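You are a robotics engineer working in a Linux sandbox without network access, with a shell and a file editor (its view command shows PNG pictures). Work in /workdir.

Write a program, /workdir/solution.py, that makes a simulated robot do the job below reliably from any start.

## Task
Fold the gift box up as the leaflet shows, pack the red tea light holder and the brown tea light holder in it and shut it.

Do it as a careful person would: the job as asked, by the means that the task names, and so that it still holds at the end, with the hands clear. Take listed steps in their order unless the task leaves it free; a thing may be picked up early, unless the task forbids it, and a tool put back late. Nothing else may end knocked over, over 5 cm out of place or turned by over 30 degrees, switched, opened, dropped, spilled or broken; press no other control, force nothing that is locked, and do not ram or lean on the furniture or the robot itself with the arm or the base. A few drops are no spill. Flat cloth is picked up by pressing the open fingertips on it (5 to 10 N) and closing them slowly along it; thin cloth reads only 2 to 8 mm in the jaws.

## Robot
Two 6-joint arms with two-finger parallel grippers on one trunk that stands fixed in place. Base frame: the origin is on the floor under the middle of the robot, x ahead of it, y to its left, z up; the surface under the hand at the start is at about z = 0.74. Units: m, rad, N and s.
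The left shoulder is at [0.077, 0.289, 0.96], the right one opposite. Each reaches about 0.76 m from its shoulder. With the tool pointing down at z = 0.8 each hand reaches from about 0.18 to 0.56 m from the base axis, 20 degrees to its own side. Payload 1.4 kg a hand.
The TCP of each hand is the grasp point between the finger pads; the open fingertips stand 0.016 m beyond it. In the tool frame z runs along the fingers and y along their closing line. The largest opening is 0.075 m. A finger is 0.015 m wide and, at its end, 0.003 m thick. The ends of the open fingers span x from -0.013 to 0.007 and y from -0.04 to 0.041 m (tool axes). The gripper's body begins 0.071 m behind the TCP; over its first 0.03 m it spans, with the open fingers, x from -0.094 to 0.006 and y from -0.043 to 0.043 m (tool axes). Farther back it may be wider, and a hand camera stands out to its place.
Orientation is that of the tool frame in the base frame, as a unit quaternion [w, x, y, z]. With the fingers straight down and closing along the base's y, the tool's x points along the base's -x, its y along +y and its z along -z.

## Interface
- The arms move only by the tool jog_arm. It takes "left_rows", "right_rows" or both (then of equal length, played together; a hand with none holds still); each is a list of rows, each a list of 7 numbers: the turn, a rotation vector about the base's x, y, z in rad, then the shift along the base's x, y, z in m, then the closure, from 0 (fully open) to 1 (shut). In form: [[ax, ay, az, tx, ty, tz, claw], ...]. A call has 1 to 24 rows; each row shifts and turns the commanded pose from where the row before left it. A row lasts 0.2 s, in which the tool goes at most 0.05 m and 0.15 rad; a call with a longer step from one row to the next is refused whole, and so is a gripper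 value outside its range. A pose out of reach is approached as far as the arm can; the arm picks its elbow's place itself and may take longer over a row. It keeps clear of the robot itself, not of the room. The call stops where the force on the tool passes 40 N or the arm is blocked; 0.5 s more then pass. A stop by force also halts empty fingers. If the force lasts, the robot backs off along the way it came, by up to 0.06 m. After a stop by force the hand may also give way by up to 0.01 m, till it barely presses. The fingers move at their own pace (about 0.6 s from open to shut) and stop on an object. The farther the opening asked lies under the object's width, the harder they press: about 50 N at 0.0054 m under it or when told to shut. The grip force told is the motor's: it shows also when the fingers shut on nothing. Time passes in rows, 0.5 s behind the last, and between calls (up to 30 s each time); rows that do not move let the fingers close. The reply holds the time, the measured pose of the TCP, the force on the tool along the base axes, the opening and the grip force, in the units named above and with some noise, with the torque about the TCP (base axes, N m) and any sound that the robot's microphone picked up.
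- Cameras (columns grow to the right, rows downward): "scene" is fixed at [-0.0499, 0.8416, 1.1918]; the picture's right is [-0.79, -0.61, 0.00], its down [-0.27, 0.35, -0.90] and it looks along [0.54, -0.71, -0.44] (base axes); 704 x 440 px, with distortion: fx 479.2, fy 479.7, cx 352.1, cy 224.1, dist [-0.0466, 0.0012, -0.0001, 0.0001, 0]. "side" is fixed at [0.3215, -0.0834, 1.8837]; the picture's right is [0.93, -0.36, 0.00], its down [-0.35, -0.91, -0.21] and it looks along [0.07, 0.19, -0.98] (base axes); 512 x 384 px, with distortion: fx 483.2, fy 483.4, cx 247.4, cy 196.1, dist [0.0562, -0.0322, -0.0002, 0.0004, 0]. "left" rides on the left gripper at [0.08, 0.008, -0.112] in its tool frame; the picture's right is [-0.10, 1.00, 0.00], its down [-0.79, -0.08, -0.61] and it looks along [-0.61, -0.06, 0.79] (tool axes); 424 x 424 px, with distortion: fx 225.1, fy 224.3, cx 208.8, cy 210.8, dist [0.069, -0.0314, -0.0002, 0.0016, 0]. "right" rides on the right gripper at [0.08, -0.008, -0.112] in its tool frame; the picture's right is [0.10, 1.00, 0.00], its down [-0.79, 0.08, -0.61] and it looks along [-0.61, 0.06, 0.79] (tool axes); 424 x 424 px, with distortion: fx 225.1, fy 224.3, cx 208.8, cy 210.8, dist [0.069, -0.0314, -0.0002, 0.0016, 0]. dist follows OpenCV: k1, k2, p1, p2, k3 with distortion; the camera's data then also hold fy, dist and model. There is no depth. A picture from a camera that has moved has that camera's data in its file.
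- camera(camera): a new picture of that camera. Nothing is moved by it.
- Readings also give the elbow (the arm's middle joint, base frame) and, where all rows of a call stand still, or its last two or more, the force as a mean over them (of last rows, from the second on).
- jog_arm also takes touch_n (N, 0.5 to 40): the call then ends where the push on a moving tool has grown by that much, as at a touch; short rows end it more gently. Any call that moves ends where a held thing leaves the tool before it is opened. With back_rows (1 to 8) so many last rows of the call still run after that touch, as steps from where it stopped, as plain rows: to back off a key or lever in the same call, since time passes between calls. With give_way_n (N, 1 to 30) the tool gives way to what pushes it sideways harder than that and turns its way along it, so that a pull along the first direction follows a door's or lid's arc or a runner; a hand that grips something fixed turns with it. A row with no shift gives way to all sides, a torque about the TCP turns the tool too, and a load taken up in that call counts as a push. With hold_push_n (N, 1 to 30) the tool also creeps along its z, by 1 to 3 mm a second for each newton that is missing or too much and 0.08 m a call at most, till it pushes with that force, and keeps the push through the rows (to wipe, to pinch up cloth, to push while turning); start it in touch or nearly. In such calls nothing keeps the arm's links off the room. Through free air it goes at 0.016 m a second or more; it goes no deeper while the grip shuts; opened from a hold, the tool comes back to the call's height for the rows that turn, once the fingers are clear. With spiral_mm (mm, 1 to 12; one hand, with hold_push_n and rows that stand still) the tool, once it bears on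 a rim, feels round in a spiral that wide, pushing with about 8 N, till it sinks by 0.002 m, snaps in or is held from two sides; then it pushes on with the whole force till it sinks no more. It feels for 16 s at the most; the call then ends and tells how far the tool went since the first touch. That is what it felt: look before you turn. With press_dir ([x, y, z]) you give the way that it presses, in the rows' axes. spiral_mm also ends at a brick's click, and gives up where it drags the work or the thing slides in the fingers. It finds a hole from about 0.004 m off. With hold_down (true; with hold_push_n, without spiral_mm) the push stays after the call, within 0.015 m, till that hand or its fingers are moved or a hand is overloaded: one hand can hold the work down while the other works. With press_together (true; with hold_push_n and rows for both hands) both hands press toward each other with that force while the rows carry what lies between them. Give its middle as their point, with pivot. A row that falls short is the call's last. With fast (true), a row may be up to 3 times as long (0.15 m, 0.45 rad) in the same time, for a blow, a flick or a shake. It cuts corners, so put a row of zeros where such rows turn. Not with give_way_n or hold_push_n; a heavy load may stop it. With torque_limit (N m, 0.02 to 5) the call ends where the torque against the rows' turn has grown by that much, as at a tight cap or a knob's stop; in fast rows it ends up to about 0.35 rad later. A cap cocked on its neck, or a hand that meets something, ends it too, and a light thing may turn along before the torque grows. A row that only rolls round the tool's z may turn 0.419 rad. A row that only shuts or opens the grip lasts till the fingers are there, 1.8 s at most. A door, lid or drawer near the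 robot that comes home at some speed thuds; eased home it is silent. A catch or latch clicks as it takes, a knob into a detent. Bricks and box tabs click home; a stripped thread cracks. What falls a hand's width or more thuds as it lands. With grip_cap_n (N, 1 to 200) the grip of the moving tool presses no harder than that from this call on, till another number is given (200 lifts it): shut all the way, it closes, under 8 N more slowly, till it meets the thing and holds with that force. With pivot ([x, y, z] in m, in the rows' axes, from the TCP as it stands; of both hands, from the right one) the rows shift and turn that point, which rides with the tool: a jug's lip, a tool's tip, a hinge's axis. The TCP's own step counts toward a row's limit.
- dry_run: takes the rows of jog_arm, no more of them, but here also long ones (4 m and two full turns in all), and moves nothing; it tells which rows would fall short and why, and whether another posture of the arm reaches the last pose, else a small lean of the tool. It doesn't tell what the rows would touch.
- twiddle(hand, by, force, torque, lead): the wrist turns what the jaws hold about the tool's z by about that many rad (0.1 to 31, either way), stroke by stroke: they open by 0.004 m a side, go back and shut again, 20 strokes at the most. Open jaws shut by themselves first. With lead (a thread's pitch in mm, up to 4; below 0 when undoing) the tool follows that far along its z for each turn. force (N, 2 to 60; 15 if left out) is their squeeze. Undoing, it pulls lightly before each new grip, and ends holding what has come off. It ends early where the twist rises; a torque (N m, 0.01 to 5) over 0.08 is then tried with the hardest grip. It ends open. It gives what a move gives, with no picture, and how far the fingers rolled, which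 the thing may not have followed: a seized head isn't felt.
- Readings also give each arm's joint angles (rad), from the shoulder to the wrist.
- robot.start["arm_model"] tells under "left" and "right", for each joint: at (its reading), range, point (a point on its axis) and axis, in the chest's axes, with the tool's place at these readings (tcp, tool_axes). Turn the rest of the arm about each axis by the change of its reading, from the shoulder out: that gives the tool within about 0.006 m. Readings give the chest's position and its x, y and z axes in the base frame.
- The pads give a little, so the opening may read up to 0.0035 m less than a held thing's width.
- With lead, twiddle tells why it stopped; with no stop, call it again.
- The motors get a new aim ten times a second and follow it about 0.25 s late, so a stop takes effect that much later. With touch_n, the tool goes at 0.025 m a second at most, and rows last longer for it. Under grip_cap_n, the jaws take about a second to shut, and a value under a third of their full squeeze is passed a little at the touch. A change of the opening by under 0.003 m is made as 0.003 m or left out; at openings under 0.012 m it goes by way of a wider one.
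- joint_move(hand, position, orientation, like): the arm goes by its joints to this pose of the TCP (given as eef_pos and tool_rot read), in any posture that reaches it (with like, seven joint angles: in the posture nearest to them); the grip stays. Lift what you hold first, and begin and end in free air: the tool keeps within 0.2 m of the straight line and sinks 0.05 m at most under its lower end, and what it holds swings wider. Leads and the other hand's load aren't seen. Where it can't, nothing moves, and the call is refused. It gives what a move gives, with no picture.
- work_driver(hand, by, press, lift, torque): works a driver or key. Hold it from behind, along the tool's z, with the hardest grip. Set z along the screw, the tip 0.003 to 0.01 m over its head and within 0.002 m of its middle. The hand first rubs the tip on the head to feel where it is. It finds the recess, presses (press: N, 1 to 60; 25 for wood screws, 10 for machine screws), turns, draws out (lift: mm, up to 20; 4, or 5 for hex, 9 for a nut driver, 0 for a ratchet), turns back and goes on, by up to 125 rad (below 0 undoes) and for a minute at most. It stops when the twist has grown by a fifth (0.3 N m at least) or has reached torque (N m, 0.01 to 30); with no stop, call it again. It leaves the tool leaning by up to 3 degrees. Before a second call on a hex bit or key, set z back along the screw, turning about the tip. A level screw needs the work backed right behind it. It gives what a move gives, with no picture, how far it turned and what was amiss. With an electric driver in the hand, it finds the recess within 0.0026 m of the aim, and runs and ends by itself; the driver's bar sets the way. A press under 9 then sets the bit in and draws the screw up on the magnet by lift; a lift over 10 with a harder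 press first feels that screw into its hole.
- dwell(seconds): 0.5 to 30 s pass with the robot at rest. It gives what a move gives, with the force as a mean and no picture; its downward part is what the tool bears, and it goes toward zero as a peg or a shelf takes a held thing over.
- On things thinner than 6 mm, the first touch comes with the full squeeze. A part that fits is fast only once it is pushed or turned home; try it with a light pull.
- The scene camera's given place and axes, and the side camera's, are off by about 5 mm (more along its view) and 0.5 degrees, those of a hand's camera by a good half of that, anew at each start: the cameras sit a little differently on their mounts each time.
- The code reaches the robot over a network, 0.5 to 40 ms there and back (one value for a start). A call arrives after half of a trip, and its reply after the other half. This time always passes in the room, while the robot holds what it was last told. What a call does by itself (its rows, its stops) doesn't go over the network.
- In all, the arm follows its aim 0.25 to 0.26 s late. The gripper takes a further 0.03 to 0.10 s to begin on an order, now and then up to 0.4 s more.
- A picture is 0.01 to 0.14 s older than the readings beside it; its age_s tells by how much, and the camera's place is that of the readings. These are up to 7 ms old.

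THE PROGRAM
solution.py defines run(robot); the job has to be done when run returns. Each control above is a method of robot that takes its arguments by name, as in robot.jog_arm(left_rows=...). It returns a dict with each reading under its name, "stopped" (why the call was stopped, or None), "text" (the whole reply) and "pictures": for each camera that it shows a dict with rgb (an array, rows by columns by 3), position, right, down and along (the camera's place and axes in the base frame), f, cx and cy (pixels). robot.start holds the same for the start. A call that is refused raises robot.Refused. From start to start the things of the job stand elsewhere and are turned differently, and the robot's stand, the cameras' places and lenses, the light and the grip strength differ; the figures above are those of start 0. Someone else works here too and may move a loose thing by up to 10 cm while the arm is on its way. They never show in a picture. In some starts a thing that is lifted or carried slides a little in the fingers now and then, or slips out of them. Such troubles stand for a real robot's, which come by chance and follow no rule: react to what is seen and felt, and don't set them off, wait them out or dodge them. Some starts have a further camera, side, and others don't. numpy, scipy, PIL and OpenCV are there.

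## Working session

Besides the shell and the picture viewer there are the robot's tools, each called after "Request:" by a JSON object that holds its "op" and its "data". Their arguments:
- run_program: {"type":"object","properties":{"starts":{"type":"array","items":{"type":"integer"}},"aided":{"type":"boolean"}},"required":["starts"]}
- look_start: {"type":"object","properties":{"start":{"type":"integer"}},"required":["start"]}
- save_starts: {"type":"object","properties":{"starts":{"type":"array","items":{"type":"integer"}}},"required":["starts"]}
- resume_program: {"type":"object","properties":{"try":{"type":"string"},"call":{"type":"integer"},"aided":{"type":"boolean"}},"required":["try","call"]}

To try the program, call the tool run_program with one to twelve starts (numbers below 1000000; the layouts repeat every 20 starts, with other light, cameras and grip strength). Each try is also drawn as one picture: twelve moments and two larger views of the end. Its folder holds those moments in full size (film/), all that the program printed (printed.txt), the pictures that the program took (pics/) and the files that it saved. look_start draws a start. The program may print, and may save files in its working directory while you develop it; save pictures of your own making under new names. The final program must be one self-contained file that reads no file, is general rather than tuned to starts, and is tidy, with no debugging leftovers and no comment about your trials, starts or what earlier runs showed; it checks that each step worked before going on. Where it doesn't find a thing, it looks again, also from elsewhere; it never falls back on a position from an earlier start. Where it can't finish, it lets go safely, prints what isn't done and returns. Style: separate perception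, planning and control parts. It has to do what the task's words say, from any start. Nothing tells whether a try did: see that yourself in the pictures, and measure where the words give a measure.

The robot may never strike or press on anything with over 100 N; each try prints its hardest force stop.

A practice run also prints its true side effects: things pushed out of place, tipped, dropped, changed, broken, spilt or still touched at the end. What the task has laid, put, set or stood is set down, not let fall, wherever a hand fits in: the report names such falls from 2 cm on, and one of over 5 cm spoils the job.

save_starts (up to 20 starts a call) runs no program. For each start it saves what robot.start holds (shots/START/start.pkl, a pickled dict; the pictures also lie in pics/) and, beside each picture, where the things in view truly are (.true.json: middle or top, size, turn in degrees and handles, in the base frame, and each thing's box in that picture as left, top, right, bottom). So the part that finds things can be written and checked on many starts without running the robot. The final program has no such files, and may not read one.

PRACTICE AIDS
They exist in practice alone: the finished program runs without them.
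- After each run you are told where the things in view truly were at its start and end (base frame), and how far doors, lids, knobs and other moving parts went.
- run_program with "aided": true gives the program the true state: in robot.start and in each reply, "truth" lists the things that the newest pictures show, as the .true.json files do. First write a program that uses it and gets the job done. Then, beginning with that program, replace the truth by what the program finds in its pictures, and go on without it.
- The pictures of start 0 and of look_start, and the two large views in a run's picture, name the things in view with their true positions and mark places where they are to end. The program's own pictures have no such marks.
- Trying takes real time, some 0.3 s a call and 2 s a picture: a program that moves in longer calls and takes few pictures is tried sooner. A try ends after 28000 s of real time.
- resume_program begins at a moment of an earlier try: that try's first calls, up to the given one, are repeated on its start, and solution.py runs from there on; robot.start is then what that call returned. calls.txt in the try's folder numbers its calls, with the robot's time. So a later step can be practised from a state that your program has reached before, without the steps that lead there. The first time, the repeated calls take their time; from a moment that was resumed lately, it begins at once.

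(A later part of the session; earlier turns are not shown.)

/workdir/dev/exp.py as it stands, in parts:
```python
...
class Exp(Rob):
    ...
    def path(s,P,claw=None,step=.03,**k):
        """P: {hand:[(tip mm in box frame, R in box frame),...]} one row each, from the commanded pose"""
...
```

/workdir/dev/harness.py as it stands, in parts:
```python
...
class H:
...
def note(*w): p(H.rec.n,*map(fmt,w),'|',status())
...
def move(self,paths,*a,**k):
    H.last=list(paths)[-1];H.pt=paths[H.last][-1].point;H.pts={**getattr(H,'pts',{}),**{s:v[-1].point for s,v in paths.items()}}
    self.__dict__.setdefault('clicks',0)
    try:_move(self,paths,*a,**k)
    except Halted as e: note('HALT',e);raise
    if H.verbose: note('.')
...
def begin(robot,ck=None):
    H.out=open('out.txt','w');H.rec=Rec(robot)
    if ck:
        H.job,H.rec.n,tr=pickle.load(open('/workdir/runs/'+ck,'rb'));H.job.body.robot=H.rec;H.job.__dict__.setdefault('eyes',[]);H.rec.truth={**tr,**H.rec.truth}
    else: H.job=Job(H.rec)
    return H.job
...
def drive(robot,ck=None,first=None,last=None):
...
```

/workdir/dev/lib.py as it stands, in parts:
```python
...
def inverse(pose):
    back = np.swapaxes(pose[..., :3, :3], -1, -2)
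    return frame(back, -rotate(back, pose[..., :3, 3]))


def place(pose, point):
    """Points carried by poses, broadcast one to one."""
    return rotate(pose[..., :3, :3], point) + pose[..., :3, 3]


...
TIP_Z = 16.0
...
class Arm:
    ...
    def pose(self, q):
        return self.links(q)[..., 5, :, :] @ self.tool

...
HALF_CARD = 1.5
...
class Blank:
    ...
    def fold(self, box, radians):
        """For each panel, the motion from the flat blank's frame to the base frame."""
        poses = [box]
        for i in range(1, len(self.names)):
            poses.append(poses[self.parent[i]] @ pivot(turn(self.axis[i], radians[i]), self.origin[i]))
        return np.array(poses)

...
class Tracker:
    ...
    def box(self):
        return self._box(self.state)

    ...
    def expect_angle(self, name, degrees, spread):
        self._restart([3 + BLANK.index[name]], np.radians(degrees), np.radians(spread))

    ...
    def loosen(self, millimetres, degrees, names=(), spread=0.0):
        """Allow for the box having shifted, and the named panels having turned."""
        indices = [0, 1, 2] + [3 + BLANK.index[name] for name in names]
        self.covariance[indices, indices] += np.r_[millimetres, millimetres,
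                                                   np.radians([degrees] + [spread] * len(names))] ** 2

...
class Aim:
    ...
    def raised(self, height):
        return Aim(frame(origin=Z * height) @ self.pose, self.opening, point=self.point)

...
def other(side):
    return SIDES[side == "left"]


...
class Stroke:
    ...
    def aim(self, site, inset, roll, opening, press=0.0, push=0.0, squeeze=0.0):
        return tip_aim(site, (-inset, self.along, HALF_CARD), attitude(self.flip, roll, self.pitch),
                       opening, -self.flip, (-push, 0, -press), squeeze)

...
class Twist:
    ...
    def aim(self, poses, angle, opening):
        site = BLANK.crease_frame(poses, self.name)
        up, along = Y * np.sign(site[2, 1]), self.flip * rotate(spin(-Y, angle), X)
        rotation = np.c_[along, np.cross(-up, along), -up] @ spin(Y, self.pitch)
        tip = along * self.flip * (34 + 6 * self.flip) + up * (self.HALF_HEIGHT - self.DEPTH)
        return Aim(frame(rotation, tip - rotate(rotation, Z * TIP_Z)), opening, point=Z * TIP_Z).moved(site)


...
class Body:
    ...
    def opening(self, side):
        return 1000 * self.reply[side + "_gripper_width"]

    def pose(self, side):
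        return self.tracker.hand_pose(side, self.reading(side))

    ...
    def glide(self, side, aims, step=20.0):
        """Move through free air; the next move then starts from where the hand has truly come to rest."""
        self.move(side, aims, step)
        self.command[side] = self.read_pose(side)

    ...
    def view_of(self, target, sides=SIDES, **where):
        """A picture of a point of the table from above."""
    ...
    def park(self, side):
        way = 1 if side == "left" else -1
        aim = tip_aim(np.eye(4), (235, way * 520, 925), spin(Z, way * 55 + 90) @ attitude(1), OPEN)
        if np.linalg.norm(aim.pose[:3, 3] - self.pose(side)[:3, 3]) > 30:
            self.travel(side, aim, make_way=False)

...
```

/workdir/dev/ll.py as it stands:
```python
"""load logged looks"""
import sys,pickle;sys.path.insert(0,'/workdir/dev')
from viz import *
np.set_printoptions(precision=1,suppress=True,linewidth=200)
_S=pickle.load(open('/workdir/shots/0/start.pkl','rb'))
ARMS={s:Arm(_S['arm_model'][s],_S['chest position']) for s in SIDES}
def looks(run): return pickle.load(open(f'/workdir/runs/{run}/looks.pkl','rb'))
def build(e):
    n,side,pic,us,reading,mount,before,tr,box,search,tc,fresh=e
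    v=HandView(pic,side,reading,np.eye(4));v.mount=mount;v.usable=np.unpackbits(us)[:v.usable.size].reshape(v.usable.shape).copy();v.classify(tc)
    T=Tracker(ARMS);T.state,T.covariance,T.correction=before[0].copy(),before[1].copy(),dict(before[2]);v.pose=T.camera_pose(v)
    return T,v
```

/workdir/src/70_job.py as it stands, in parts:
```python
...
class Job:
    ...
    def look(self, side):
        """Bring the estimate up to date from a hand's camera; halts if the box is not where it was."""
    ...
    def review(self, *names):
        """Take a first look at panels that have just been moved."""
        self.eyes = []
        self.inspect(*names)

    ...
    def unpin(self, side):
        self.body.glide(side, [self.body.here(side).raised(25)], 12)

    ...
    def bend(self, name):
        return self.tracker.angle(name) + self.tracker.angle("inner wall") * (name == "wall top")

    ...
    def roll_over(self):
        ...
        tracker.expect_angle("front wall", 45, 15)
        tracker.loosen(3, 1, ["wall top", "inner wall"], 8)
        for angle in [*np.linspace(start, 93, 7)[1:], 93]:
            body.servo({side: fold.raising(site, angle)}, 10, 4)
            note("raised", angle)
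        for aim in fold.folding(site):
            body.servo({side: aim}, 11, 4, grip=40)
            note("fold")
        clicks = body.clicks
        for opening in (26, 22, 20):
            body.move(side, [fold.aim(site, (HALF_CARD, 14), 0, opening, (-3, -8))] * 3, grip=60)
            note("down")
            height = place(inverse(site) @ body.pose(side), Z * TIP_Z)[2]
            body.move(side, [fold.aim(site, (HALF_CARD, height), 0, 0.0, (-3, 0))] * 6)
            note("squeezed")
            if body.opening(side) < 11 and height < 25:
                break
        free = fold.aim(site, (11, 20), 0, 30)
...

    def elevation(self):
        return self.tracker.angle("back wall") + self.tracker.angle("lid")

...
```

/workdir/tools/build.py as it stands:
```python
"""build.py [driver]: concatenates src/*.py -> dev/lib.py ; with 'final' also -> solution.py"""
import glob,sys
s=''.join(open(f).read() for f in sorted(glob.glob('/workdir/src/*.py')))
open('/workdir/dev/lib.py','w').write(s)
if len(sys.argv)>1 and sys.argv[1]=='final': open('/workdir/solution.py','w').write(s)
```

Request:
{"op": "resume_program", "data": {"try": "059_start31", "call": 484, "aided": true}}

```text
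start 31: the program ran to its end; ended at 935 s after 7 calls; force stops 0; side effects: gift is still touched; gift front is still touched; picture: runs/060_start31/film.png
truly, at the start (base frame, m): gift box middle [0.389, 0.175, 0.741], turned 4.0 degrees; tea light holder middle [0.292, -0.126, 0.749], turned 93.0 degrees; gift box inside top [0.389, 0.177, 0.743], turned 4.0 degrees; tea light holder middle [0.441, -0.125, 0.749], turned 115.0 degrees; gift box left side middle [0.279, 0.168, 0.741], turned to 0.0 degrees (shut 90.0, open 0.0); gift box back wall middle [0.382, 0.281, 0.741], turned to -0.0 degrees (shut 90.0, open 0.0); gift box front wall middle [0.397, 0.07, 0.741], turned to -0.0 degrees (shut 90.0, open 0.0); maple band middle [0.325, -0.243, 0.746], turned -90.0 degrees; gift box left back ear middle [0.272, 0.273, 0.741], turned to 0.0 degrees (shut 90.0, open 0.0); gift box left front ear middle [0.286, 0.06, 0.741], turned to -0.0 degrees (shut 90.0, open 0.0); gift box wall top middle [0.399, 0.042, 0.741], turned to -0.0 degrees (shut 90.0, open 0.0); gift box right side middle [0.5, 0.183, 0.741], turned to 0.0 degrees (shut 90.0, open 0.0); gift box inner wall middle [0.4, 0.016, 0.741], turned to 0.0 degrees (shut 90.0, open 0.0); mill head middle [0.435, -0.243, 0.759], turned -90.0 degrees; gift box right back ear middle [0.492, 0.288, 0.741], turned to 0.0 degrees (shut 90.0, open 0.0); gift box right front ear middle [0.507, 0.076, 0.741], turned to -0.0 degrees (shut 90.0, open 0.0)
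truly, at the end (base frame, m): gift box middle [0.337, 0.137, 0.741], turned 0.0 degrees; tea light holder middle [0.292, -0.126, 0.749], turned 93.0 degrees; gift box inside top [0.337, 0.139, 0.743], turned 0.0 degrees; tea light holder middle [0.441, -0.125, 0.749], turned 115.0 degrees; gift box inner wall middle [0.336, 0.063, 0.767], turned to 96.2 degrees (shut 90.0, open 0.0); gift box front wall middle [0.336, 0.056, 0.766], turned to 89.4 degrees (shut 90.0, open 0.0); gift box wall top middle [0.336, 0.059, 0.79], turned to 82.9 degrees (shut 90.0, open 0.0); gift box back wall middle [0.338, 0.243, 0.742], turned to 0.2 degrees (shut 90.0, open 0.0); gift box right front ear middle [0.394, 0.059, 0.766], turned to 89.6 degrees (shut 90.0, open 0.0); gift box left back ear middle [0.277, 0.219, 0.766], turned to 82.9 degrees (shut 90.0, open 0.0); gift box left front ear middle [0.278, 0.059, 0.766], turned to 89.6 degrees (shut 90.0, open 0.0); gift box right back ear middle [0.398, 0.219, 0.766], turned to 82.6 degrees (shut 90.0, open 0.0); gift box left side middle [0.25, 0.138, 0.766], turned to 88.8 degrees (shut 90.0, open 0.0); gift box right side middle [0.424, 0.137, 0.766], turned to 88.8 degrees (shut 90.0, open 0.0); gift box lid middle [0.339, 0.344, 0.742], turned to -0.3 degrees (shut 90.0, open 0.0); gift box left lid wing middle [0.238, 0.348, 0.742], turned to 0.1 degrees (shut 90.0, open 0.0)
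truly, parts that move: gift box left side turns from 90 (shut) to 0 (open) degrees: 0 at the start, 0 to 91.7 on the way, 88.8 at the end; gift box back wall turns from 90 (shut) to 0 (open) degrees: -0 at the start, -0.1 to 0.3 on the way, 0.2 at the end; gift box front wall turns from 90 (shut) to 0 (open) degrees: -0 at the start, -0 to 91.6 on the way, 89.4 at the end; gift box left back ear turns from 90 (shut) to 0 (open) degrees: 0 at the start, 0 to 82.9 on the way, 82.9 at the end; gift box left front ear turns from 90 (shut) to 0 (open) degrees: -0 at the start, -0 to 106.7 on the way, 89.6 at the end; gift box wall top turns from 90 (shut) to 0 (open) degrees: -0 at the start, -0 to 98.4 on the way, 82.9 at the end; gift box right side turns from 90 (shut) to 0 (open) degrees: 0 at the start, 0 to 91.7 on the way, 88.8 at the end; gift box inner wall turns from 90 (shut) to 0 (open) degrees: 0 at the start, 0 to 110 on the way, 96.2 at the end
start I110.0 F90.0 T70.1 RF89.6 LF89.6 L88.4 R88.4 w 0.0087 25.5 
40 I109.8 F89.9 T70.3 RF89.6 LF89.6 L88.4 R88.4 w 0.0087 37.3 
25 I109.8 F89.9 T70.3 RF89.6 LF89.6 L88.4 R88.4 w 0.0087 37.1 
15 I109.8 F89.9 T70.4 RF89.6 LF89.6 L88.4 R88.4 w 0.0087 37.6 
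8 I109.7 F89.9 T70.4 RF89.6 LF89.6 L88.4 R88.4 w 0.0087 37.1 
4 I109.7 F89.9 T70.4 RF89.6 LF89.6 L88.4 R88.4 w 0.0087 37.5 
2 I109.7 F89.9 T70.5 RF89.6 LF89.6 L88.4 R88.4 w 0.0087 37.1 
open I96.2 F89.4 T82.9 RF89.6 LF89.6 L88.8 R88.8 w 0.0148 1.0 click, click
```

```bash
cd /workdir; tools/k 059_start31 590 600 | cut -c1-170; python3 - <<'E'
import sys;sys.path.insert(0,'dev')
from ll import *
for e in looks('059_start31'):
    if 570<e[0]<605: print(e[0],e[8])
E
sed -n 590,597p runs/059_start31/calls.txt; cat src/30_tracker.py
```

```text
[array([-2. , -0.8, 7.8]), array([-2.3, -0.9, 7.8]), array([-2.2, -0.8, 7.9]), array([-2.2, -0.9, 7.9])]
590 top 157.0 18.1 | l [-43.9 214.1 4.6] F[3 0 -22] f21 w17 | F89 T78 I60 LW157 RW94
596 look l q0.95/0.99 j[1 3 -2] LW94~0(94) err [-12 -1 0]
598 look l q0.92/0.99 j[-3 -2 2] err [-10 0 0]
598 === MARK W2 t 1191 F84 T72 I57 LW94 RW94 (387, 133, 1, 0.0, 0)
598 plan left 0.9 Stroke(1, p-12, a0, r38, press=20.0) None | l [-46.7 63.7 124.8] f4 w75 | F84 T72 I57 LW94 RW94
600 look l q0.84/0.98 j[-1 -2 2] err [-10 1 0]
wall 160 clock 1257.1 n 641
582 (387, 133, 1, 0.0, 0)
584 (387, 133, 1, 0.0, 0)
596 (387, 133, 1, 0.0, 0)
598 (387, 133, 1, 0.0, 0)
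600 (387, 133, 1, 0.0, 0)
590 1153.8 s jog_arm
591 1179.3 s dwell
592 1182.6 s jog_arm
593 1183.9 s jog_arm
594 1185.0 s jog_arm
595 1188.1 s jog_arm
596 1188.1 s camera
597 1191.1 s jog_arm


# ======================================================================================
# Perception
# ======================================================================================

class View:
    """One picture with its lens, and the filtered images that the searches use."""

    def __init__(self, picture):
        self.data = picture
        self.rgb = picture["rgb"].astype(np.float32)
        axes = np.array([picture["right"], picture["down"], picture["along"]]).T
        self.pose = frame(Rotation.from_matrix(axes).as_matrix(), 1000 * np.array(picture["position"]))
        self.usable = np.ones(self.rgb.shape[:2], np.uint8)
        soft = cv2.GaussianBlur(self.rgb, (0, 0), 0.8)
        self.warmth = (soft[..., 0] - soft[..., 2]) / (soft[..., 0] + soft[..., 2] + 120)
        self.light = np.log(soft[..., 0] + 12)
        soft = np.log(cv2.GaussianBlur(self.rgb, (0, 0), 1.0) + 4)
        self.hue = soft[..., [0, 2]] - soft[..., [1]]
        self.redness = self.table = self.card = self.wax = self.wood = None

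    def table_colour(self):
        """Hue and lightness of the table, which is the greenest large area."""
        colours = np.dstack([self.hue, self.light])[(self.usable > 0) & (self.light > 3.7)][::7]
        colour = np.median(colours[colours[:, 0] <= np.percentile(colours[:, 0], 6)], 0)
        for _ in range(4):
            colour = np.median(colours[np.linalg.norm((colours - colour)[:, :2], axis=1) < 0.04], 0)
        return colour

    def classify(self, table_colour):
        """Sort the pixels by how their colour differs from the table's."""
        red, blue = np.moveaxis(self.hue - table_colour[:2], -1, 0)
        self.redness, shown = red, self.usable > 0
        self.table = shown & (np.hypot(red, blue / 1.4) < 0.052)
        self.card = shown & (red > 0.17) & (red < 0.4) & (abs(blue + 0.19 + 1.25 * (red - 0.245)) < 0.085)
        self.wax = shown & (np.hypot(red - 0.1, blue - 0.02) < 0.1) & (self.light > table_colour[2] + 0.25)
        self.wood = shown & ~self.card & (red + 0.5 * blue > 0.14) & ~self.wax

    def project(self, points):
        """Pixels of points given in the camera's frame."""
        p = self.data
        k1, k2, p1, p2, k3 = p["dist"]
        depth = np.maximum(points[..., 2], 1.0)
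        x, y = points[..., 0] / depth, points[..., 1] / depth
        r = np.minimum(x * x + y * y, 2.0)
        gain = 1 + r * (k1 + r * (k2 + r * k3))
        return np.stack([p["f"] * (x * gain + 2 * p1 * x * y + p2 * (r + 2 * x * x)) + p["cx"],
                         p["fy"] * (y * gain + p1 * (r + 2 * y * y) + 2 * p2 * x * y) + p["cy"]], -1)

    def pixels(self, points):
        """Pixels of points given in the base frame."""
        return self.project(place(inverse(self.pose), points))

    def rays(self, pixels):
        p = self.data
        lens = np.array([[p["f"], 0, p["cx"]], [0, p["fy"], p["cy"]], [0, 0, 1.0]])
        flat = cv2.undistortPoints(np.asarray(pixels, float).reshape(-1, 1, 2), lens, np.array(p["dist"], float))
        return np.c_[flat.reshape(-1, 2), np.ones(len(flat))]

    def on_plane(self, pixels, height):
        rays = self.rays(pixels) @ self.pose[:3, :3].T
        return self.pose[:3, 3] + rays * ((height - self.pose[2, 3]) / rays[:, 2:])

    def sample(self, image, pixels, order=1, outside=0):
        return map_coordinates(image, [pixels[..., 1], pixels[..., 0]], order=order, cval=outside)

    def from_above(self, image, centre, height, cell, count):
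        """An image of this view redrawn on a level square of count by count cells; rows run along y."""
        steps = (np.arange(count) - count // 2) * cell
        x, y = np.meshgrid(centre[0] + steps, centre[1] + steps)
        pixels = self.pixels(np.dstack([x, y, np.full_like(x, height)])).astype(np.float32)
        return cv2.remap(image.astype(np.float32), pixels, None, cv2.INTER_LINEAR)


class HandView(View):
    """A picture from a hand's camera, with the arm's joint readings and the camera's place on the hand."""

    def __init__(self, picture, side, reading, hand):
        super().__init__(picture)
        self.side, self.reading, self.mount = side, reading, inverse(hand) @ self.pose

    def _hide(self, corners):
        hull = cv2.convexHull(self.project(carry(inverse(self.mount), corners)).clip(-2000, 2000).astype(np.int32))
        cv2.fillConvexPoly(self.usable, hull, 0)
        cv2.polylines(self.usable, [hull], True, 0, 10)

    def hide_own_hand(self, opening):
        for finger in (-1, 1):
            corners = [(7, 0, 16), (7, 3, 16), (-5, 0, 16), (7, 11, -20), (7, 33, -60), (7, 0, -60),
                       (-40, 0, -20), (-40, 11, -20), (-90, 0, -56), (-90, 30, -56)]
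            self._hide((corners + Y * opening / 2) * [1, finger, 1])
        self._hide([(x, y, z) for x in (8, -95) for y in (-50, 50) for z in (-61, -85)])
        self.usable[int(self.project(place(inverse(self.mount), (8, 0, -75)))[1]):] = 0

    def hide_spheres(self, centres, radii):
        for centre, radius in zip(carry(inverse(self.pose), centres), radii):
            if centre[2] > radius and np.hypot(*centre[:2]) < 1.6 * centre[2]:
                size = self.data["f"] * (radius + 8) * np.linalg.norm(centre) / centre[2] ** 2
                cv2.circle(self.usable, tuple(int(c) for c in self.project(centre)), int(size), 0, -1)


def find_fingertips(view):
    """Pixels of the two open fingers' tips, found where their dark outline ends."""
    grey, zoom, tips = cv2.GaussianBlur(view.rgb.max(2), (0, 0), 0.7), 4, []
    for finger in (-1, 1):
        tip, root = view.project(carry(inverse(view.mount), [(4, finger * 38.5, 16), (2, finger * 39.5, -5)]))
        along, (left, top) = unit(tip - root), (int(tip[0]) - 22, int(tip[1]) - 20)
        patch = cv2.resize(grey[top:top + 50, left:left + 44], None, fx=zoom, fy=zoom,
                           interpolation=cv2.INTER_CUBIC)
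        level, dark = cv2.threshold(patch.astype(np.uint8), 0, 1, cv2.THRESH_BINARY_INV + cv2.THRESH_OTSU)
        level = min(level, (np.median(patch[dark > 0]) + np.percentile(patch[dark == 0], 20)) / 2)
        labels = cv2.connectedComponents((patch < level).astype(np.uint8))[1]
        if not labels[-1].any():
            return None
        rows, columns = np.nonzero(labels == np.bincount(labels[-1][labels[-1] > 0]).argmax())
        outline = (np.c_[columns, rows] + 0.5) / zoom - 0.5 + (left, top)
        reach = outline @ along
        end = outline[reach > reach.max() - 1.5].mean(0)
        tips.append(end + along * (reach.max() - end @ along))
    return np.array(tips)


def mount_shift(view):
    """How far the camera sits from its given place on the hand; None if the tips are unclear."""
    seen = find_fingertips(view)
    if seen is None:
        return None
    tips, shift = np.array([(TIP_X, -38.5, TIP_Z), (TIP_X, 38.5, TIP_Z)]), np.zeros(3)

    def miss(s):
        return (view.project(carry(inverse(view.mount), tips - s)) - seen).ravel()

    for _ in range(4):
        slope = np.array([miss(shift + step) - miss(shift) for step in np.eye(3)]).T
        shift -= np.linalg.solve(slope.T @ slope + 0.005 * np.eye(3), slope.T @ miss(shift) + 0.005 * shift)
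    return shift if abs(miss(shift)).max() < 1.5 and np.linalg.norm(shift) < 22 else None


class Edges:
    """The edges of the box that one view should show, and how each of them should look."""

    OUTLINE, DARK_BAND, SHADE_STEP, FLAT_CREASE, THIN_WALL = range(5)
    TRUST = np.array([1.0, 0.6, 0.4, 0.3, 0.5])

    def __init__(self, view, poses, chosen=slice(None)):
        panel, crease = BLANK.edge_panel[chosen], BLANK.edge_crease[chosen]
        eye, axes = view.pose[:3, 3], poses[panel, :3, :3]
        middle, out = place(poses[panel], BLANK.edge_point[chosen]), rotate(axes, BLANK.edge_out[chosen])
        normal, other = axes[..., 2], poses[BLANK.parent[panel], :3, 2]
        sight, along = unit(middle - eye), np.cross(normal, out)
        across = unit(np.cross(along, sight))
        across *= np.where(dot(across, out) < 0, -1, 1)[:, None]
        hits, shares = BLANK.first_hit(poses, eye, np.r_[middle, middle - 3 * across, middle + 4 * across])
        (_, inner, outer), share = hits.reshape(3, -1), shares[:len(panel)]
        distance = np.linalg.norm(middle - eye, axis=1)
        facing = -np.sign(dot(normal, sight))[:, None]
        flat = dot(normal, other) > 0.96
        cut_shown = (dot(out, sight) < 0) & (abs(dot(normal, across)) > 0.3)
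        level_with = (dot(normal, poses[outer, :3, 2]) > 0.98) & (abs(shares[-len(panel):] - 1) * distance < 8)
        kind = np.select([(inner < 0) & (outer < 0), (inner < 0) | (outer < 0), panel == 0, crease & flat,
                          crease, cut_shown | level_with],
                         [self.THIN_WALL, self.OUTLINE, self.DARK_BAND, self.FLAT_CREASE,
                          self.SHADE_STEP, self.DARK_BAND], self.SHADE_STEP)
        across *= np.where(inner < 0, -1, 1)[:, None]
        bisector = (normal + other) / np.maximum(1 + dot(normal, other), 0.7)[:, None]
        offset = np.select(
            [c[:, None] for c in (kind == self.THIN_WALL, crease & (kind == self.OUTLINE),
                                  crease & (dot(bisector, sight) < 0), crease,
                                  level_with & (kind == self.DARK_BAND), kind == self.DARK_BAND)],
            [0 * out, across, bisector, -unit(bisector), out + facing * normal, 0 * out], facing * normal)
        points = middle + HALF_CARD * offset
        local = place(inverse(view.pose), points)
        pixel = view.project(local)
        tangent = unit(view.pixels(points + along) - pixel)
        step = view.pixels(points + across) - pixel
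        direction = tangent[:, ::-1] * (1, -1)
        direction *= np.sign(dot(direction, step))[:, None]
        scale = dot(direction, step)
        shown = ((np.minimum(share, 2) - 1) * distance > -3.5) & (local[:, 2] > 30) & (scale > 0.3)
        shown &= (abs(dot(along, sight)) < 0.95) & (view.sample(view.usable, pixel, 0) > 0)
        self.view, self.panel, self.kind = view, panel[shown], kind[shown]
        self.flat_point = place(inverse(poses)[panel], points)[shown]
        self.pixel, self.direction, self.scale = pixel[shown], direction[shown], scale[shown]

    def strength(self, reach):
        """Offsets across each edge, and how strongly the picture shows that edge at each (1: just seen)."""
        offsets = np.arange(-reach - 5, reach + 5.1, 0.5)
        line = self.pixel[:, None] + self.direction[:, None] * offsets[:, None]
        tangent = self.direction[:, None, ::-1] * (1, -1)
        warmth, light = (np.mean([self.view.sample(image, line + k * tangent, 1, np.nan) for k in (-1.5, 0, 1.5)], 0)
                         for image in (self.view.warmth, self.view.light))
        count = len(offsets) - 20

        def at(profile, pixels):
            return profile[:, 10 + 2 * pixels:10 + 2 * pixels + count]

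        def valley(profile, width):
            return np.minimum(at(profile, -width), at(profile, width)) - at(profile, 0)

        wide = (self.scale > 1.2)[:, None]
        looks = [(at(warmth, -1) - at(warmth, 1)) / 0.03,
                 np.where(wide, valley(light, 5), valley(light, 3)) / 0.07,
                 abs(at(light, -1) - at(light, 1)) / 0.05,
                 valley(light, 5) / 0.02,
                 np.where(wide, valley(-warmth, 5), valley(-warmth, 3)) / 0.025]
        strength = np.nan_to_num(np.choose(self.kind[:, None], looks))
        return offsets[10:-10], strength * self.view.sample(self.view.usable, line[:, 10:-10], 0)

    def match(self, reach):
        """Which edges were found within reach, and at which pixels."""
        offsets, strength = self.strength(reach + 0.5)
        before, here, after = strength[:, :-2], strength[:, 1:-1], strength[:, 2:]
        peak = (here > 1) & (here >= before) & (here >= after) & (before > 0) & (after > 0)
        merit = np.where(peak, np.minimum(here, 4) * (1 - 0.5 * abs(offsets[1:-1]) / reach), 0)
        rows, best = np.arange(len(merit)), merit.argmax(1)
        a, b, c = before[rows, best], here[rows, best], after[rows, best]
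        offset = offsets[1:-1][best] + 0.25 * np.clip((a - c) / np.minimum(a - 2 * b + c, -1e-9), -1, 1)
        return merit.max(1, initial=0) > 0, self.pixel + self.direction * offset[:, None]

    def support(self):
        """For each edge, how well the picture bears it out where it stands: from below 0 to 1."""
        return self.TRUST[self.kind] * (np.clip(self.strength(1.0)[1].max(1, initial=0) / 2.5, 0, 1) - 0.3)


def draw_box(poses, to_pixels, shape):
    """The box's silhouette in an image, given the mapping from points to its pixels."""
    image = np.zeros(shape, np.uint8)
    for pose, corners in zip(poses, BLANK.corners):
        cv2.fillPoly(image, [np.round(to_pixels(carry(pose, corners)).clip(-9999, 9999)).astype(np.int32)], 1)
    return image


def overlap(view, poses):
    """How well the box's silhouette covers the card and spares the table, from 0 to 1."""
    box = draw_box(poses, view.pixels, view.usable.shape) > 0
    near = cv2.dilate(box.astype(np.uint8), np.ones((61, 61), np.uint8)) > 0
    return (box & view.card).sum() / (((box & view.table) | (near & view.card)).sum() + 300)


def search_box(views, poses, reach, turns):
    """The motion over the table, within reach and among the turns, that best lays the box on the card seen."""
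    cell, count, middle = 4.0, 200, poses[0, :3, 3]
    margin, scores = int(reach / cell), 0

    def shadow(eye):
        def to_pixels(points):
            rays = points - eye
            ground = eye + rays * (middle[2] - eye[2]) / np.minimum(rays[:, 2:], -30)
            return (ground - middle)[:, :2] / cell + count // 2
        return to_pixels

    spins = pivot(spin(Z, turns), middle)
    for view in views:
        evidence = view.from_above(1.0 * view.card - view.table, middle, middle[2], cell, count + 2 * margin)
        drawings = [draw_box(motion @ poses, shadow(view.pose[:3, 3]), (count, count)) for motion in spins]
        scores += np.array([cv2.matchTemplate(evidence, d.astype(np.float32), cv2.TM_CCORR) for d in drawings])
    k, row, column = np.unravel_index(scores.argmax(), scores.shape)
    return frame(origin=(cell * (column - margin), cell * (row - margin), 0)) @ spins[k]


class Tracker:
    """Keeps the box's pose, its fold angles and the arms' reading errors in one estimate.

    The state holds x, y and yaw of the box, an angle for each panel, six joint offsets for
    each arm and, for the hand that looked last, a small shift and turn that the offsets
    leave unexplained.
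    """

    ANGLES = slice(3, 3 + len(BLANK.names))
    OFFSETS = {"left": slice(18, 24), "right": slice(24, 30)}
    SLACK = slice(30, 36)
    SLACK_SPREAD = np.r_[[0.008] * 3, [2.0] * 3]
    PIXEL_NOISE = 2.5
    GOOD_FIT = 0.5

    def __init__(self, arms):
        self.arms = arms
        self.state = np.zeros(36)
        self.covariance = np.diag(np.r_[100, 100, 1, [0.002] * 15, [0.04] * 12, self.SLACK_SPREAD] ** 2)
        self.correction = {side: np.eye(4) for side in SIDES}

    @property
    def box(self):
        return self._box(self.state)

    @staticmethod
    def _box(state):
        return frame(turn(Z, state[2]), (state[0], state[1], TABLE + HALF_CARD))

    def panel_poses(self, state=None):
        state = self.state if state is None else state
        return BLANK.fold(self._box(state), state[self.ANGLES])

    def angle(self, name):
        return np.degrees(self.state[3 + BLANK.index[name]])

    def doubt(self, name):
        i = 3 + BLANK.index[name]
        return np.degrees(np.sqrt(self.covariance[i, i]))

    def _restart(self, indices, values, spreads):
        self.state[indices] = values
        self.covariance[indices, :] = self.covariance[:, indices] = 0
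        self.covariance[indices, indices] = np.square(spreads)

    def expect_angle(self, name, degrees, spread):
        self._restart([3 + BLANK.index[name]], np.radians(degrees), np.radians(spread))

    def expect_box(self, pose, millimetres, degrees):
        self._restart([0, 1, 2], (*pose[:2, 3], np.arctan2(pose[1, 0], pose[0, 0])),
                      (millimetres, millimetres, np.radians(degrees)))

    def loosen(self, millimetres, degrees, names=(), spread=0.0):
        """Allow for the box having shifted, and the named panels having turned."""
        indices = [0, 1, 2] + [3 + BLANK.index[name] for name in names]
        self.covariance[indices, indices] += np.r_[millimetres, millimetres,
                                                   np.radians([degrees] + [spread] * len(names))] ** 2

    def hand_pose(self, side, reading):
        """Where a hand truly is at these joint readings."""
        return self.correction[side] @ self.arms[side].pose(reading + self.state[self.OFFSETS[side]])

    def joints_for(self, side, pose):
        """The true joint angles and the readings at which a hand stands at this pose."""
        q = self.arms[side].solve(inverse(self.correction[side]) @ pose)
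        return q, q - self.state[self.OFFSETS[side]]

    def camera_pose(self, view):
        return self.hand_pose(view.side, view.reading) @ view.mount

    def _place_camera(self, state, view):
        """Give a view the pose that a state implies; returns the hand's pose."""
        pose, slack = self.arms[view.side].pose(view.reading + state[self.OFFSETS[view.side]]), state[self.SLACK]
        hand = frame(Rotation.from_rotvec(slack[:3]).as_matrix() @ pose[:3, :3], pose[:3, 3] + slack[3:])
        view.pose = hand @ view.mount
        return hand

    def _linearise(self, state, edges, targets):
        """Misses of the matched edges in pixels, and their slopes along the state."""
        view, poses, offsets = edges.view, self.panel_poses(state), self.OFFSETS[edges.view.side]
        hand = self._place_camera(state, view)
        points = place(poses[edges.panel], edges.flat_point)
        pixel = view.pixels(points)
        pull = np.stack([dot(view.pixels(points + step) - pixel, edges.direction) for step in np.eye(3)], 1)
        moment = np.cross(points, pull)

        def turning(axes, through):
            return moment @ axes.T - pull @ np.cross(axes, through).T

        slopes = np.zeros((len(points), len(state)))
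        slopes[:, :2], slopes[:, 2:3] = pull[:, :2], turning(Z[None], poses[0, :3, 3])
        slopes[:, self.ANGLES] = BLANK.moved_by[edges.panel] * turning(
            rotate(poses[:, :3, :3], BLANK.axis), place(poses, BLANK.origin))
        slopes[:, offsets] = -turning(*self.arms[view.side].joint_lines(view.reading + state[offsets]))
        slopes[:, self.SLACK] = -np.c_[turning(np.eye(3), hand[:3, 3]), pull]
        return dot(pixel - targets, edges.direction), slopes

    def _pull(self, state, edges, targets, weight, scale, prior):
        """Draw the edges to their targets, discounting misses beyond a scale; returns state and information."""
        for _ in range(4):
            miss, slopes = self._linearise(state, edges, targets)
            weighted = slopes.T * weight / (1 + (miss / scale) ** 2)
            information = prior + weighted @ slopes
            state = state - np.linalg.solve(information, weighted @ miss + prior @ (state - self.state))
        self._place_camera(state, edges.view)
        return state, information

    def _settle(self, state, reaches, view, prior, trust):
        self._place_camera(state, view)
        for reach in reaches:
            edges = Edges(view, self.panel_poses(state))
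            found, targets = edges.match(reach)
            weight = found * edges.TRUST[edges.kind] * trust[edges.panel] / self.PIXEL_NOISE ** 2
            if reach > 8:
                weight *= np.where(edges.kind == edges.OUTLINE, 1, 0.1)
            state, information = self._pull(state, edges, targets, weight, max(0.7, reach / 4), prior)
        return state, information

    def _scan(self, state, view, i):
        """The angle of panel i that the picture bears out best."""
        expected, spread = self.state[3 + i], np.sqrt(self.covariance[3 + i, 3 + i])
        trials = expected + np.arange(-2.5 * spread, 2.5 * spread, np.radians(1.5))
        trial, merits = state.copy(), []
        for trial[3 + i] in trials:
            edges = Edges(view, self.panel_poses(trial), BLANK.moved_by[BLANK.edge_panel, i])
            merits.append(edges.support().sum() - 0.7 * ((trial[3 + i] - expected) / spread) ** 2)
        return trials[np.argmax(merits)]

    def _searched(self, reach, view, prior):
        """The likeliest state in which the box covers the card that the view shows."""
        poses = self.panel_poses()
        self._place_camera(self.state, view)
        for share in (1, 0.4, 0.15):
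            poses = search_box([view], poses, share * reach, np.linspace(-1, 1, 13) * share * reach / 4) @ poses
        edges = Edges(view, poses)
        return self._pull(self.state, edges, edges.pixel, 1 / self.PIXEL_NOISE ** 2, np.inf, prior)[0]

    def _fit(self, state, reaches, view, prior):
        """One attempt from a first guess: its quality, state and information."""
        vague = [i for i, name in enumerate(BLANK.names) if self.doubt(name) > 4]
        state, _ = self._settle(state, reaches, view, prior, 1 - 0.95 * BLANK.moved_by[:, vague].any(1))
        for i in vague:
            state[3 + i] = self._scan(state, view, i)
        state, information = self._settle(state, (5, 3, 2.5), view, prior, np.ones(len(BLANK.names)))
        edges = Edges(view, self.panel_poses(state))
        outline = edges.match(2.0)[0][edges.kind == edges.OUTLINE]
        return outline.sum() / (len(outline) + 10), state, information

    def observe(self, view, search=0.0):
        """Fit the estimate to a hand camera's view, if need be searching so far round for the box.

        Tells whether most of the outline is found where the fit puts it; a poor fit is not taken over.
        """
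        self._restart(np.arange(30, 36), 0, self.SLACK_SPREAD)
        side, prior, fits = view.side, np.linalg.inv(self.covariance), []
        first = self._searched(search, view, prior) if search else self.state
        for reaches in ((10, 6), (28, 20, 12, 7)):
            fits.append(self._fit(first, reaches, view, prior))
            if fits[-1][0] > 0.8:
                break
        self.quality, state, information = max(fits, key=lambda fit: fit[0])
        if self.quality > self.GOOD_FIT:
            self.state, self.covariance = state, np.linalg.inv(information)
            self.correction[side] = self._place_camera(state, view) @ inverse(
                self.arms[side].pose(view.reading + state[self.OFFSETS[side]]))
        view.pose = self.camera_pose(view)
        return self.quality > self.GOOD_FIT

    def doubt_after(self, view, names):
        """The greatest doubt about the named angles that a view from these joint readings would leave."""
        self._place_camera(self.state, view)
        edges = Edges(view, self.panel_poses())
        slopes = self._linearise(self.state, edges, edges.pixel)[1]
        weight = edges.TRUST[edges.kind] ** 3 / self.PIXEL_NOISE ** 2
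        covariance = self.covariance + np.diag(np.r_[np.zeros(30), self.SLACK_SPREAD ** 2])
        variances = np.diag(np.linalg.inv(np.linalg.inv(covariance) + slopes.T * weight @ slopes))
        return np.degrees(np.sqrt(variances[[3 + BLANK.index[name] for name in names]])).max(initial=0)
```

```bash
cd /workdir; cat tools/sub.py; PYTHONPATH=tools python3 - <<'E'
from sub import *
s=open('src/70_job.py').read()
i=s.index("        clicks = body.clicks\n        for opening in (26, 22, 20):");j=s.index("    def elevation(self):")
new='''        for opening in (26, 22, 20, 20, 20):
            body.move(side, [fold.aim(site, (HALF_CARD, 14), 0, opening, (-3, -8))] * 3, grip=60)
            note("down")
            height = place(inverse(site) @ body.pose(side), Z * TIP_Z)[2]
            squeeze = fold.aim(site, (HALF_CARD, height), 0, 0.0, (-3, -2))
            body.move(side, [squeeze] * 6)
            note("squeezed")
            body.move(side, [replace(squeeze, opening=max(body.opening(side) + 5, 15))] * 4)
            note("eased", body.clicks)
            if body.clicks >= 2:
                break
        free = fold.aim(site, (11, height), 0, 30)
        body.glide(side, [free, free, free.raised(70)], 12)
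        self.unpin(other(side))
        if body.clicks:
            for name, angle in (("front wall", 89), ("wall top", 83), ("inner wall", 96)):
                tracker.expect_angle(name, angle, 1.5)
        tracker.loosen(0, 0, ["near front ear", "far front ear", "near side", "far side"], 4)
        self.review("front wall", "inner wall")

    def front_locked(self):
        return self.body.clicks and self.bend("wall top") > 165 and self.tracker.angle("front wall") > 80

'''
open('src/70_job.py','w').write(s[:i]+new+s[j:])
E
python3 tools/build.py; cat > solution.py <<'E'
import sys;sys.path.insert(0,'/workdir/dev')
from harness import *
@guarded
def run(robot):
    H.cheat=True
    j=begin(robot,'054_start31/ck433.pkl')
    j.tracker.covariance[24:30,24:30]+=np.eye(6)*.01**2
    j.body.park('left')
    for y in (-60,0):
        j.body.view_of(j.tracker.box[:3,3]+(0,y,0),['right']);j.look('right')
    drive(robot,j,'R','D')
E
```

```text
import glob
def sub(f,a,b,n=1):
    f=glob.glob(f'/workdir/src/{f}*')[0] if f[0].isdigit() else '/workdir/'+f
    s=open(f).read();assert s.count(a)>=1,(f,a);s=s.replace(a,b) if n==0 else s.replace(a,b,n);open(f,'w').write(s)
def between(f,a,b,new):
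    f=glob.glob(f'/workdir/src/{f}*')[0] if f[0].isdigit() else '/workdir/'+f
    s=open(f).read();i=s.index(a);j=s.index(b,i) if b else len(s);open(f,'w').write(s[:i]+new+s[j:])
```

Request:
{"op": "resume_program", "data": {"try": "054_start31", "call": 433, "aided": true}}

```text
start 31: the program ran to its end; ended at 1131 s after 168 calls; force stops 0; side effects: none; picture: runs/061_start31/film.png
truly, at the start (base frame, m): gift box middle [0.389, 0.175, 0.741], turned 4.0 degrees; tea light holder middle [0.292, -0.126, 0.749], turned 93.0 degrees; gift box inside top [0.389, 0.177, 0.743], turned 4.0 degrees; tea light holder middle [0.441, -0.125, 0.749], turned 115.0 degrees; gift box left side middle [0.279, 0.168, 0.741], turned to 0.0 degrees (shut 90.0, open 0.0); gift box back wall middle [0.382, 0.281, 0.741], turned to -0.0 degrees (shut 90.0, open 0.0); gift box front wall middle [0.397, 0.07, 0.741], turned to -0.0 degrees (shut 90.0, open 0.0); maple band middle [0.325, -0.243, 0.746], turned -90.0 degrees; gift box left back ear middle [0.272, 0.273, 0.741], turned to 0.0 degrees (shut 90.0, open 0.0); gift box left front ear middle [0.286, 0.06, 0.741], turned to -0.0 degrees (shut 90.0, open 0.0); gift box wall top middle [0.399, 0.042, 0.741], turned to -0.0 degrees (shut 90.0, open 0.0); gift box right side middle [0.5, 0.183, 0.741], turned to 0.0 degrees (shut 90.0, open 0.0); gift box inner wall middle [0.4, 0.016, 0.741], turned to 0.0 degrees (shut 90.0, open 0.0); mill head middle [0.435, -0.243, 0.759], turned -90.0 degrees; gift box right back ear middle [0.492, 0.288, 0.741], turned to 0.0 degrees (shut 90.0, open 0.0); gift box right front ear middle [0.507, 0.076, 0.741], turned to -0.0 degrees (shut 90.0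, open 0.0)
truly, at the end (base frame, m): gift box middle [0.338, 0.111, 0.741], turned 0.0 degrees; tea light holder middle [0.292, -0.126, 0.749], turned 93.0 degrees; gift box inside top [0.338, 0.113, 0.743], turned 0.0 degrees; tea light holder middle [0.441, -0.125, 0.749], turned 115.0 degrees; gift box left back ear middle [0.277, 0.193, 0.767], turned to 82.7 degrees (shut 90.0, open 0.0); gift box right back ear middle [0.399, 0.193, 0.767], turned to 82.4 degrees (shut 90.0, open 0.0); gift box inner wall middle [0.337, 0.028, 0.791], turned to 29.6 degrees (shut 90.0, open 0.0); gift box left side middle [0.25, 0.112, 0.766], turned to 86.6 degrees (shut 90.0, open 0.0); gift box right side middle [0.425, 0.111, 0.766], turned to 86.6 degrees (shut 90.0, open 0.0); gift box back wall middle [0.338, 0.217, 0.742], turned to 0.0 degrees (shut 90.0, open 0.0); gift box wall top middle [0.337, 0.003, 0.782], turned to 81.3 degrees (shut 90.0, open 0.0); gift box left front ear middle [0.278, 0.031, 0.767], turned to 84.8 degrees (shut 90.0, open 0.0); gift box right front ear middle [0.396, 0.03, 0.767], turned to 84.8 degrees (shut 90.0, open 0.0); gift box front wall middle [0.337, 0.015, 0.761], turned to 52.7 degrees (shut 90.0, open 0.0); mill collar middle [0.355, -0.338, 0.748], turned -90.0 degrees; gift box lid middle [0.338, 0.318, 0.742], turned to -0.1 degrees (shut 90.0, open 0.0)
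truly, parts that move: gift box left side turns from 90 (shut) to 0 (open) degrees: 0 at the start, 0 to 91.7 on the way, 86.6 at the end; gift box back wall turns from 90 (shut) to 0 (open) degrees: -0 at the start, -0 to 1.1 on the way, 0 at the end; gift box front wall turns from 90 (shut) to 0 (open) degrees: -0 at the start, -0 to 91.6 on the way, 52.7 at the end; gift box left back ear turns from 90 (shut) to 0 (open) degrees: 0 at the start, 0 to 82.9 on the way, 82.7 at the end; gift box left front ear turns from 90 (shut) to 0 (open) degrees: -0 at the start, -0 to 106.4 on the way, 84.8 at the end; gift box wall top turns from 90 (shut) to 0 (open) degrees: -0 at the start, -0 to 99.1 on the way, 81.3 at the end; gift box right side turns from 90 (shut) to 0 (open) degrees: 0 at the start, 0 to 91.7 on the way, 86.6 at the end; gift box inner wall turns from 90 (shut) to 0 (open) degrees: 0 at the start, 0 to 56.6 on the way, 29.6 at the end
```

```bash
cd /workdir; W=170 tools/k - 470 601 | head -90
```

```text
470 raised 93.0 | r [-0.7 -83. 30.4] F[0 5 0] f5 w59 | F90 LF104 T72 I5 RF104
471 raised 93 | r [-0.6 -82.3 30.4] F[0 6 0] f10 w59 | F92 LF106 T71 I5 RF106
472 fold | r [-0.4 -81.8 30.7] F[0 6 0] f4 w50 | F92 LF106 T71 I5 RF106
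473 fold | r [-0.5 -82.8 31.9] F[0 5 -2] f10 w45 | F91 LF106 T72 I10 RF106
474 fold | r [-0.5 -81.8 38.2] F[0 5 -3] f10 w42 | F91 LF106 T80 I11 RF106
475 fold | r [-0.5 -80.8 40.3] F[-1 5 -8] f13 w39 | F91 LF106 T86 I15 RF106
476 fold | r [-0.7 -80.9 40.7] F[-1 5 -12] f14 w31 | F91 LF104 T78 I32 RF104
477 HALT row 6 (right hand): the held thing left the tool | r [-3.8 -86.7 27.1] f4 w20 | F91 T99 I56
477 HITCH row 6 (right hand): the held thing left the tool | r [-3.8 -86.7 27.1] f4 w20 | F91 T99 I56
486 look l q0.96/0.99 j[2 -8 -1] F53~0(53) T82~0(82) I29~0(29)~0(87)~0(85)~0(83)~0(87)~0(85)~0(82) err [-11 -1 1]
486 plan right 0.6 RollOver(-1, p12, a0, r-42) [0. 54.8 4. ] | l [-12.2 44.4 233.4] f3 w75 | F53 T82 I29
488 look l q0.84/0.96 j[-2 1 0] err [-9 -2 1]
494 look r q0.88/0.97 j[0 -1 -2] err [-9 -1 1]
500 start | r [-0.5 -113.2 23.7] f3 w75 | F52 T82 I29
501 raised 59.3 | r [-0.9 -104.6 25.7] F[0 2 -1] f4 w75 | F55 T80 I29
502 raised 66.1 | r [-1.3 -99.6 25.9] F[0 2 0] f2 w72 | F63 T78 I29
503 raised 72.8 | r [-1. -96. 27.8] F[0 3 0] f4 w69 | F69 T76 I28
504 raised 79.5 | r [-1.1 -89.7 29.7] F[0 3 0] f5 w66 | F79 LF98 T73 I28
505 raised 86.3 | r [-1.5 -87.4 30.1] F[0 4 0] f6 w63 | F84 LF100 T73 I28
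506 raised 93.0 | r [-1. -83.7 30. ] F[0 5 -1] f7 w60 | F90 LF95 T71 I28 RF95
507 raised 93 | r [-0.9 -83. 30.1] F[0 5 -2] f6 w60 | F91 LF96 T71 I28 RF96
508 fold | r [-1.1 -83.2 29.2] F[0 6 -2] f4 w50 | F91 LF96 T71 I28 RF96
509 fold | r [-1.1 -82.9 29.2] F[0 4 -2] f9 w48 | F91 LF96 T71 I28 RF96
510 fold | r [-0.7 -83. 29.2] F[0 4 -1] f4 w41 | F91 LF96 T71 I36 RF96
511 fold | r [-0.5 -82.4 29.6] F[0 4 -1] f13 w39 | F91 LF94 T80 I38 RF94
512 fold | r [-0.4 -83.3 29.9] F[0 4 -3] f8 w30 | F91 LF93 T89 I40 RF93
513 HALT row 3 (right hand): the held thing left the tool | r [-1.9 -87.5 31.2] f1 w19 | F91 T97 I51
513 HITCH row 3 (right hand): the held thing left the tool | r [-1.9 -87.5 31.2] f1 w19 | F91 T97 I51
523 look l q0.95/0.99 j[0 -6 -1] F53~0(52) T81~0(81) I30~0(30)~0(86)~0(85)~0(83)~0(86)~0(85)~0(82) err [-11 -1 0]
523 slide left Pinch(name='near side', -1, p0, a0) [330. 98.] 0.0 0.6 | l [-13.9 44.9 235. ] f2 w75 | F52 T81 I30
525 look l q0.82/0.99 j[0 0 -1] err [-11 -1 0]
532 look l q0.85/0.98 j[-2 -2 -1] err [-7 -1 1]
532 plan right 0.7 RollOver(-1, p12, a0, r-42) [0. 54.8 4. ] | l [3.9 -21.5 131.3] f7 w74 | F52 T81 I29
534 look l q0.90/0.97 j[1 2 3] err [-7 -2 1]
540 look r q0.88/0.97 j[3 1 0] err [-8 -2 1]
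544 start | r [-0.6 -112.5 24.9] f2 w75 | F52 T81 I29
545 raised 58.7 | r [-2.3 -103.2 23.6] F[0 0 1] f5 w75 | F53 T80 I29
546 raised 65.6 | r [-2.1 -100.3 25.9] F[0 1 1] f2 w72 | F60 T78 I29
547 raised 72.4 | r [-2.2 -96. 27.5] F[0 2 1] f4 w69 | F67 T76 I28
548 raised 79.3 | r [-1.7 -91.6 29. ] F[1 3 0] f2 w66 | F75 LF96 T74 I28
549 raised 86.1 | r [-1.7 -87.8 30. ] F[1 4 0] f3 w64 | F81 LF101 T72 I28
550 raised 93.0 | r [-2. -83.2 29.7] F[1 4 0] f5 w58 | F90 LF104 T69 I28 RF95
551 raised 93 | r [-2. -83.3 29.6] F[1 4 0] f10 w58 | F90 LF104 T69 I28 RF96
552 fold | r [-1.7 -82.1 29.7] F[1 4 0] f5 w50 | F91 LF96 T69 I28 RF96
553 fold | r [-1.7 -81.8 30.1] F[1 3 0] f11 w48 | F91 LF96 T69 I28 RF96
554 fold | r [-1.3 -82.2 30.3] F[1 3 1] f13 w41 | F91 LF96 T69 I36 RF96
555 fold | r [-1.2 -82.1 30.8] F[1 3 0] f10 w37 | F91 LF94 T79 I38 RF94
556 fold | r [-1.3 -82.3 30.7] F[2 3 -2] f9 w30 | F91 LF94 T87 I38 RF94
557 HALT row 3 (right hand): the held thing left the tool | r [-3.5 -86.2 32.3] f1 w20 | F91 T97 I48
557 HITCH row 3 (right hand): the held thing left the tool | r [-3.5 -86.2 32.3] f1 w20 | F91 T97 I48
566 look l q0.96/0.99 j[2 -6 0] F53~0(52) T81~0(81) I29~0(30)~0(86)~0(85)~0(83)~0(86)~0(85)~0(82) err [-11 -1 0]
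566 plan right 0.6 RollOver(-1, p12, a0, r-42) [-0. 54.8 4. ] | l [-10.6 46.9 234.3] f5 w75 | F52 T81 I30
568 look l q0.91/0.97 j[-2 1 1] err [-10 -2 1]
574 look r q0.88/0.97 j[-1 -1 0] err [-10 -2 0]
578 start | r [-0.6 -112.2 24.1] f3 w75 | F52 T81 I30
579 raised 59.3 | r [-1.1 -103.9 25.5] F[0 1 -1] f6 w75 | F54 T80 I29
580 raised 66.0 | r [-1.6 -98.8 26.7] F[0 2 0] f3 w72 | F61 T78 I29
581 raised 72.8 | r [-1.6 -96.3 27.9] F[0 3 -1] f3 w69 | F66 T77 I28
582 raised 79.5 | r [-1.4 -91.6 29.9] F[0 5 -1] f5 w66 | F74 LF93 T74 I28
583 raised 86.3 | r [-1.2 -85.6 30.7] F[0 4 -1] f9 w64 | F84 LF101 T72 I28
584 raised 93.0 | r [-1. -83. 29.9] F[0 5 -1] f6 w59 | F88 LF94 T72 I28 RF94
585 raised 93 | r [-1. -82.5 30. ] F[1 5 -2] f6 w60 | F89 LF94 T72 I28 RF94
586 fold | r [-0.7 -81.7 30.1] F[1 6 -1] f5 w50 | F91 LF96 T72 I28 RF96
587 fold | r [-0.6 -81.4 30.3] F[1 4 -3] f10 w47 | F91 LF96 T72 I28 RF96
588 fold | r [-0.6 -81.9 29.7] F[1 3 -2] f12 w41 | F91 LF96 T72 I34 RF96
589 fold | r [-0.6 -81.5 30.2] F[1 3 -4] f12 w38 | F91 LF94 T81 I36 RF94
590 fold | r [-0.4 -81.9 30.2] F[1 3 -6] f8 w30 | F91 LF93 T89 I39 RF93
591 HALT row 3 (right hand): the held thing left the tool | r [-2.9 -85.6 30.3] f2 w20 | F91 T98 I50
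591 HITCH row 3 (right hand): the held thing left the tool | r [-2.9 -85.6 30.3] f2 w20 | F91 T98 I50
600 look l q0.96/0.99 j[2 -5 -1] F53~0(53) T81~0(81) I30~0(30)~0(87)~0(85)~0(83)~0(87)~0(85)~0(82) err [-12 -1 0]
UNFINISHED the front wall is not locked
600 === MARK fail t 1131 F53 T81 I30 (338, 111, 0, 0.0, 0)
wall 142 clock 1130.6 n 601
```

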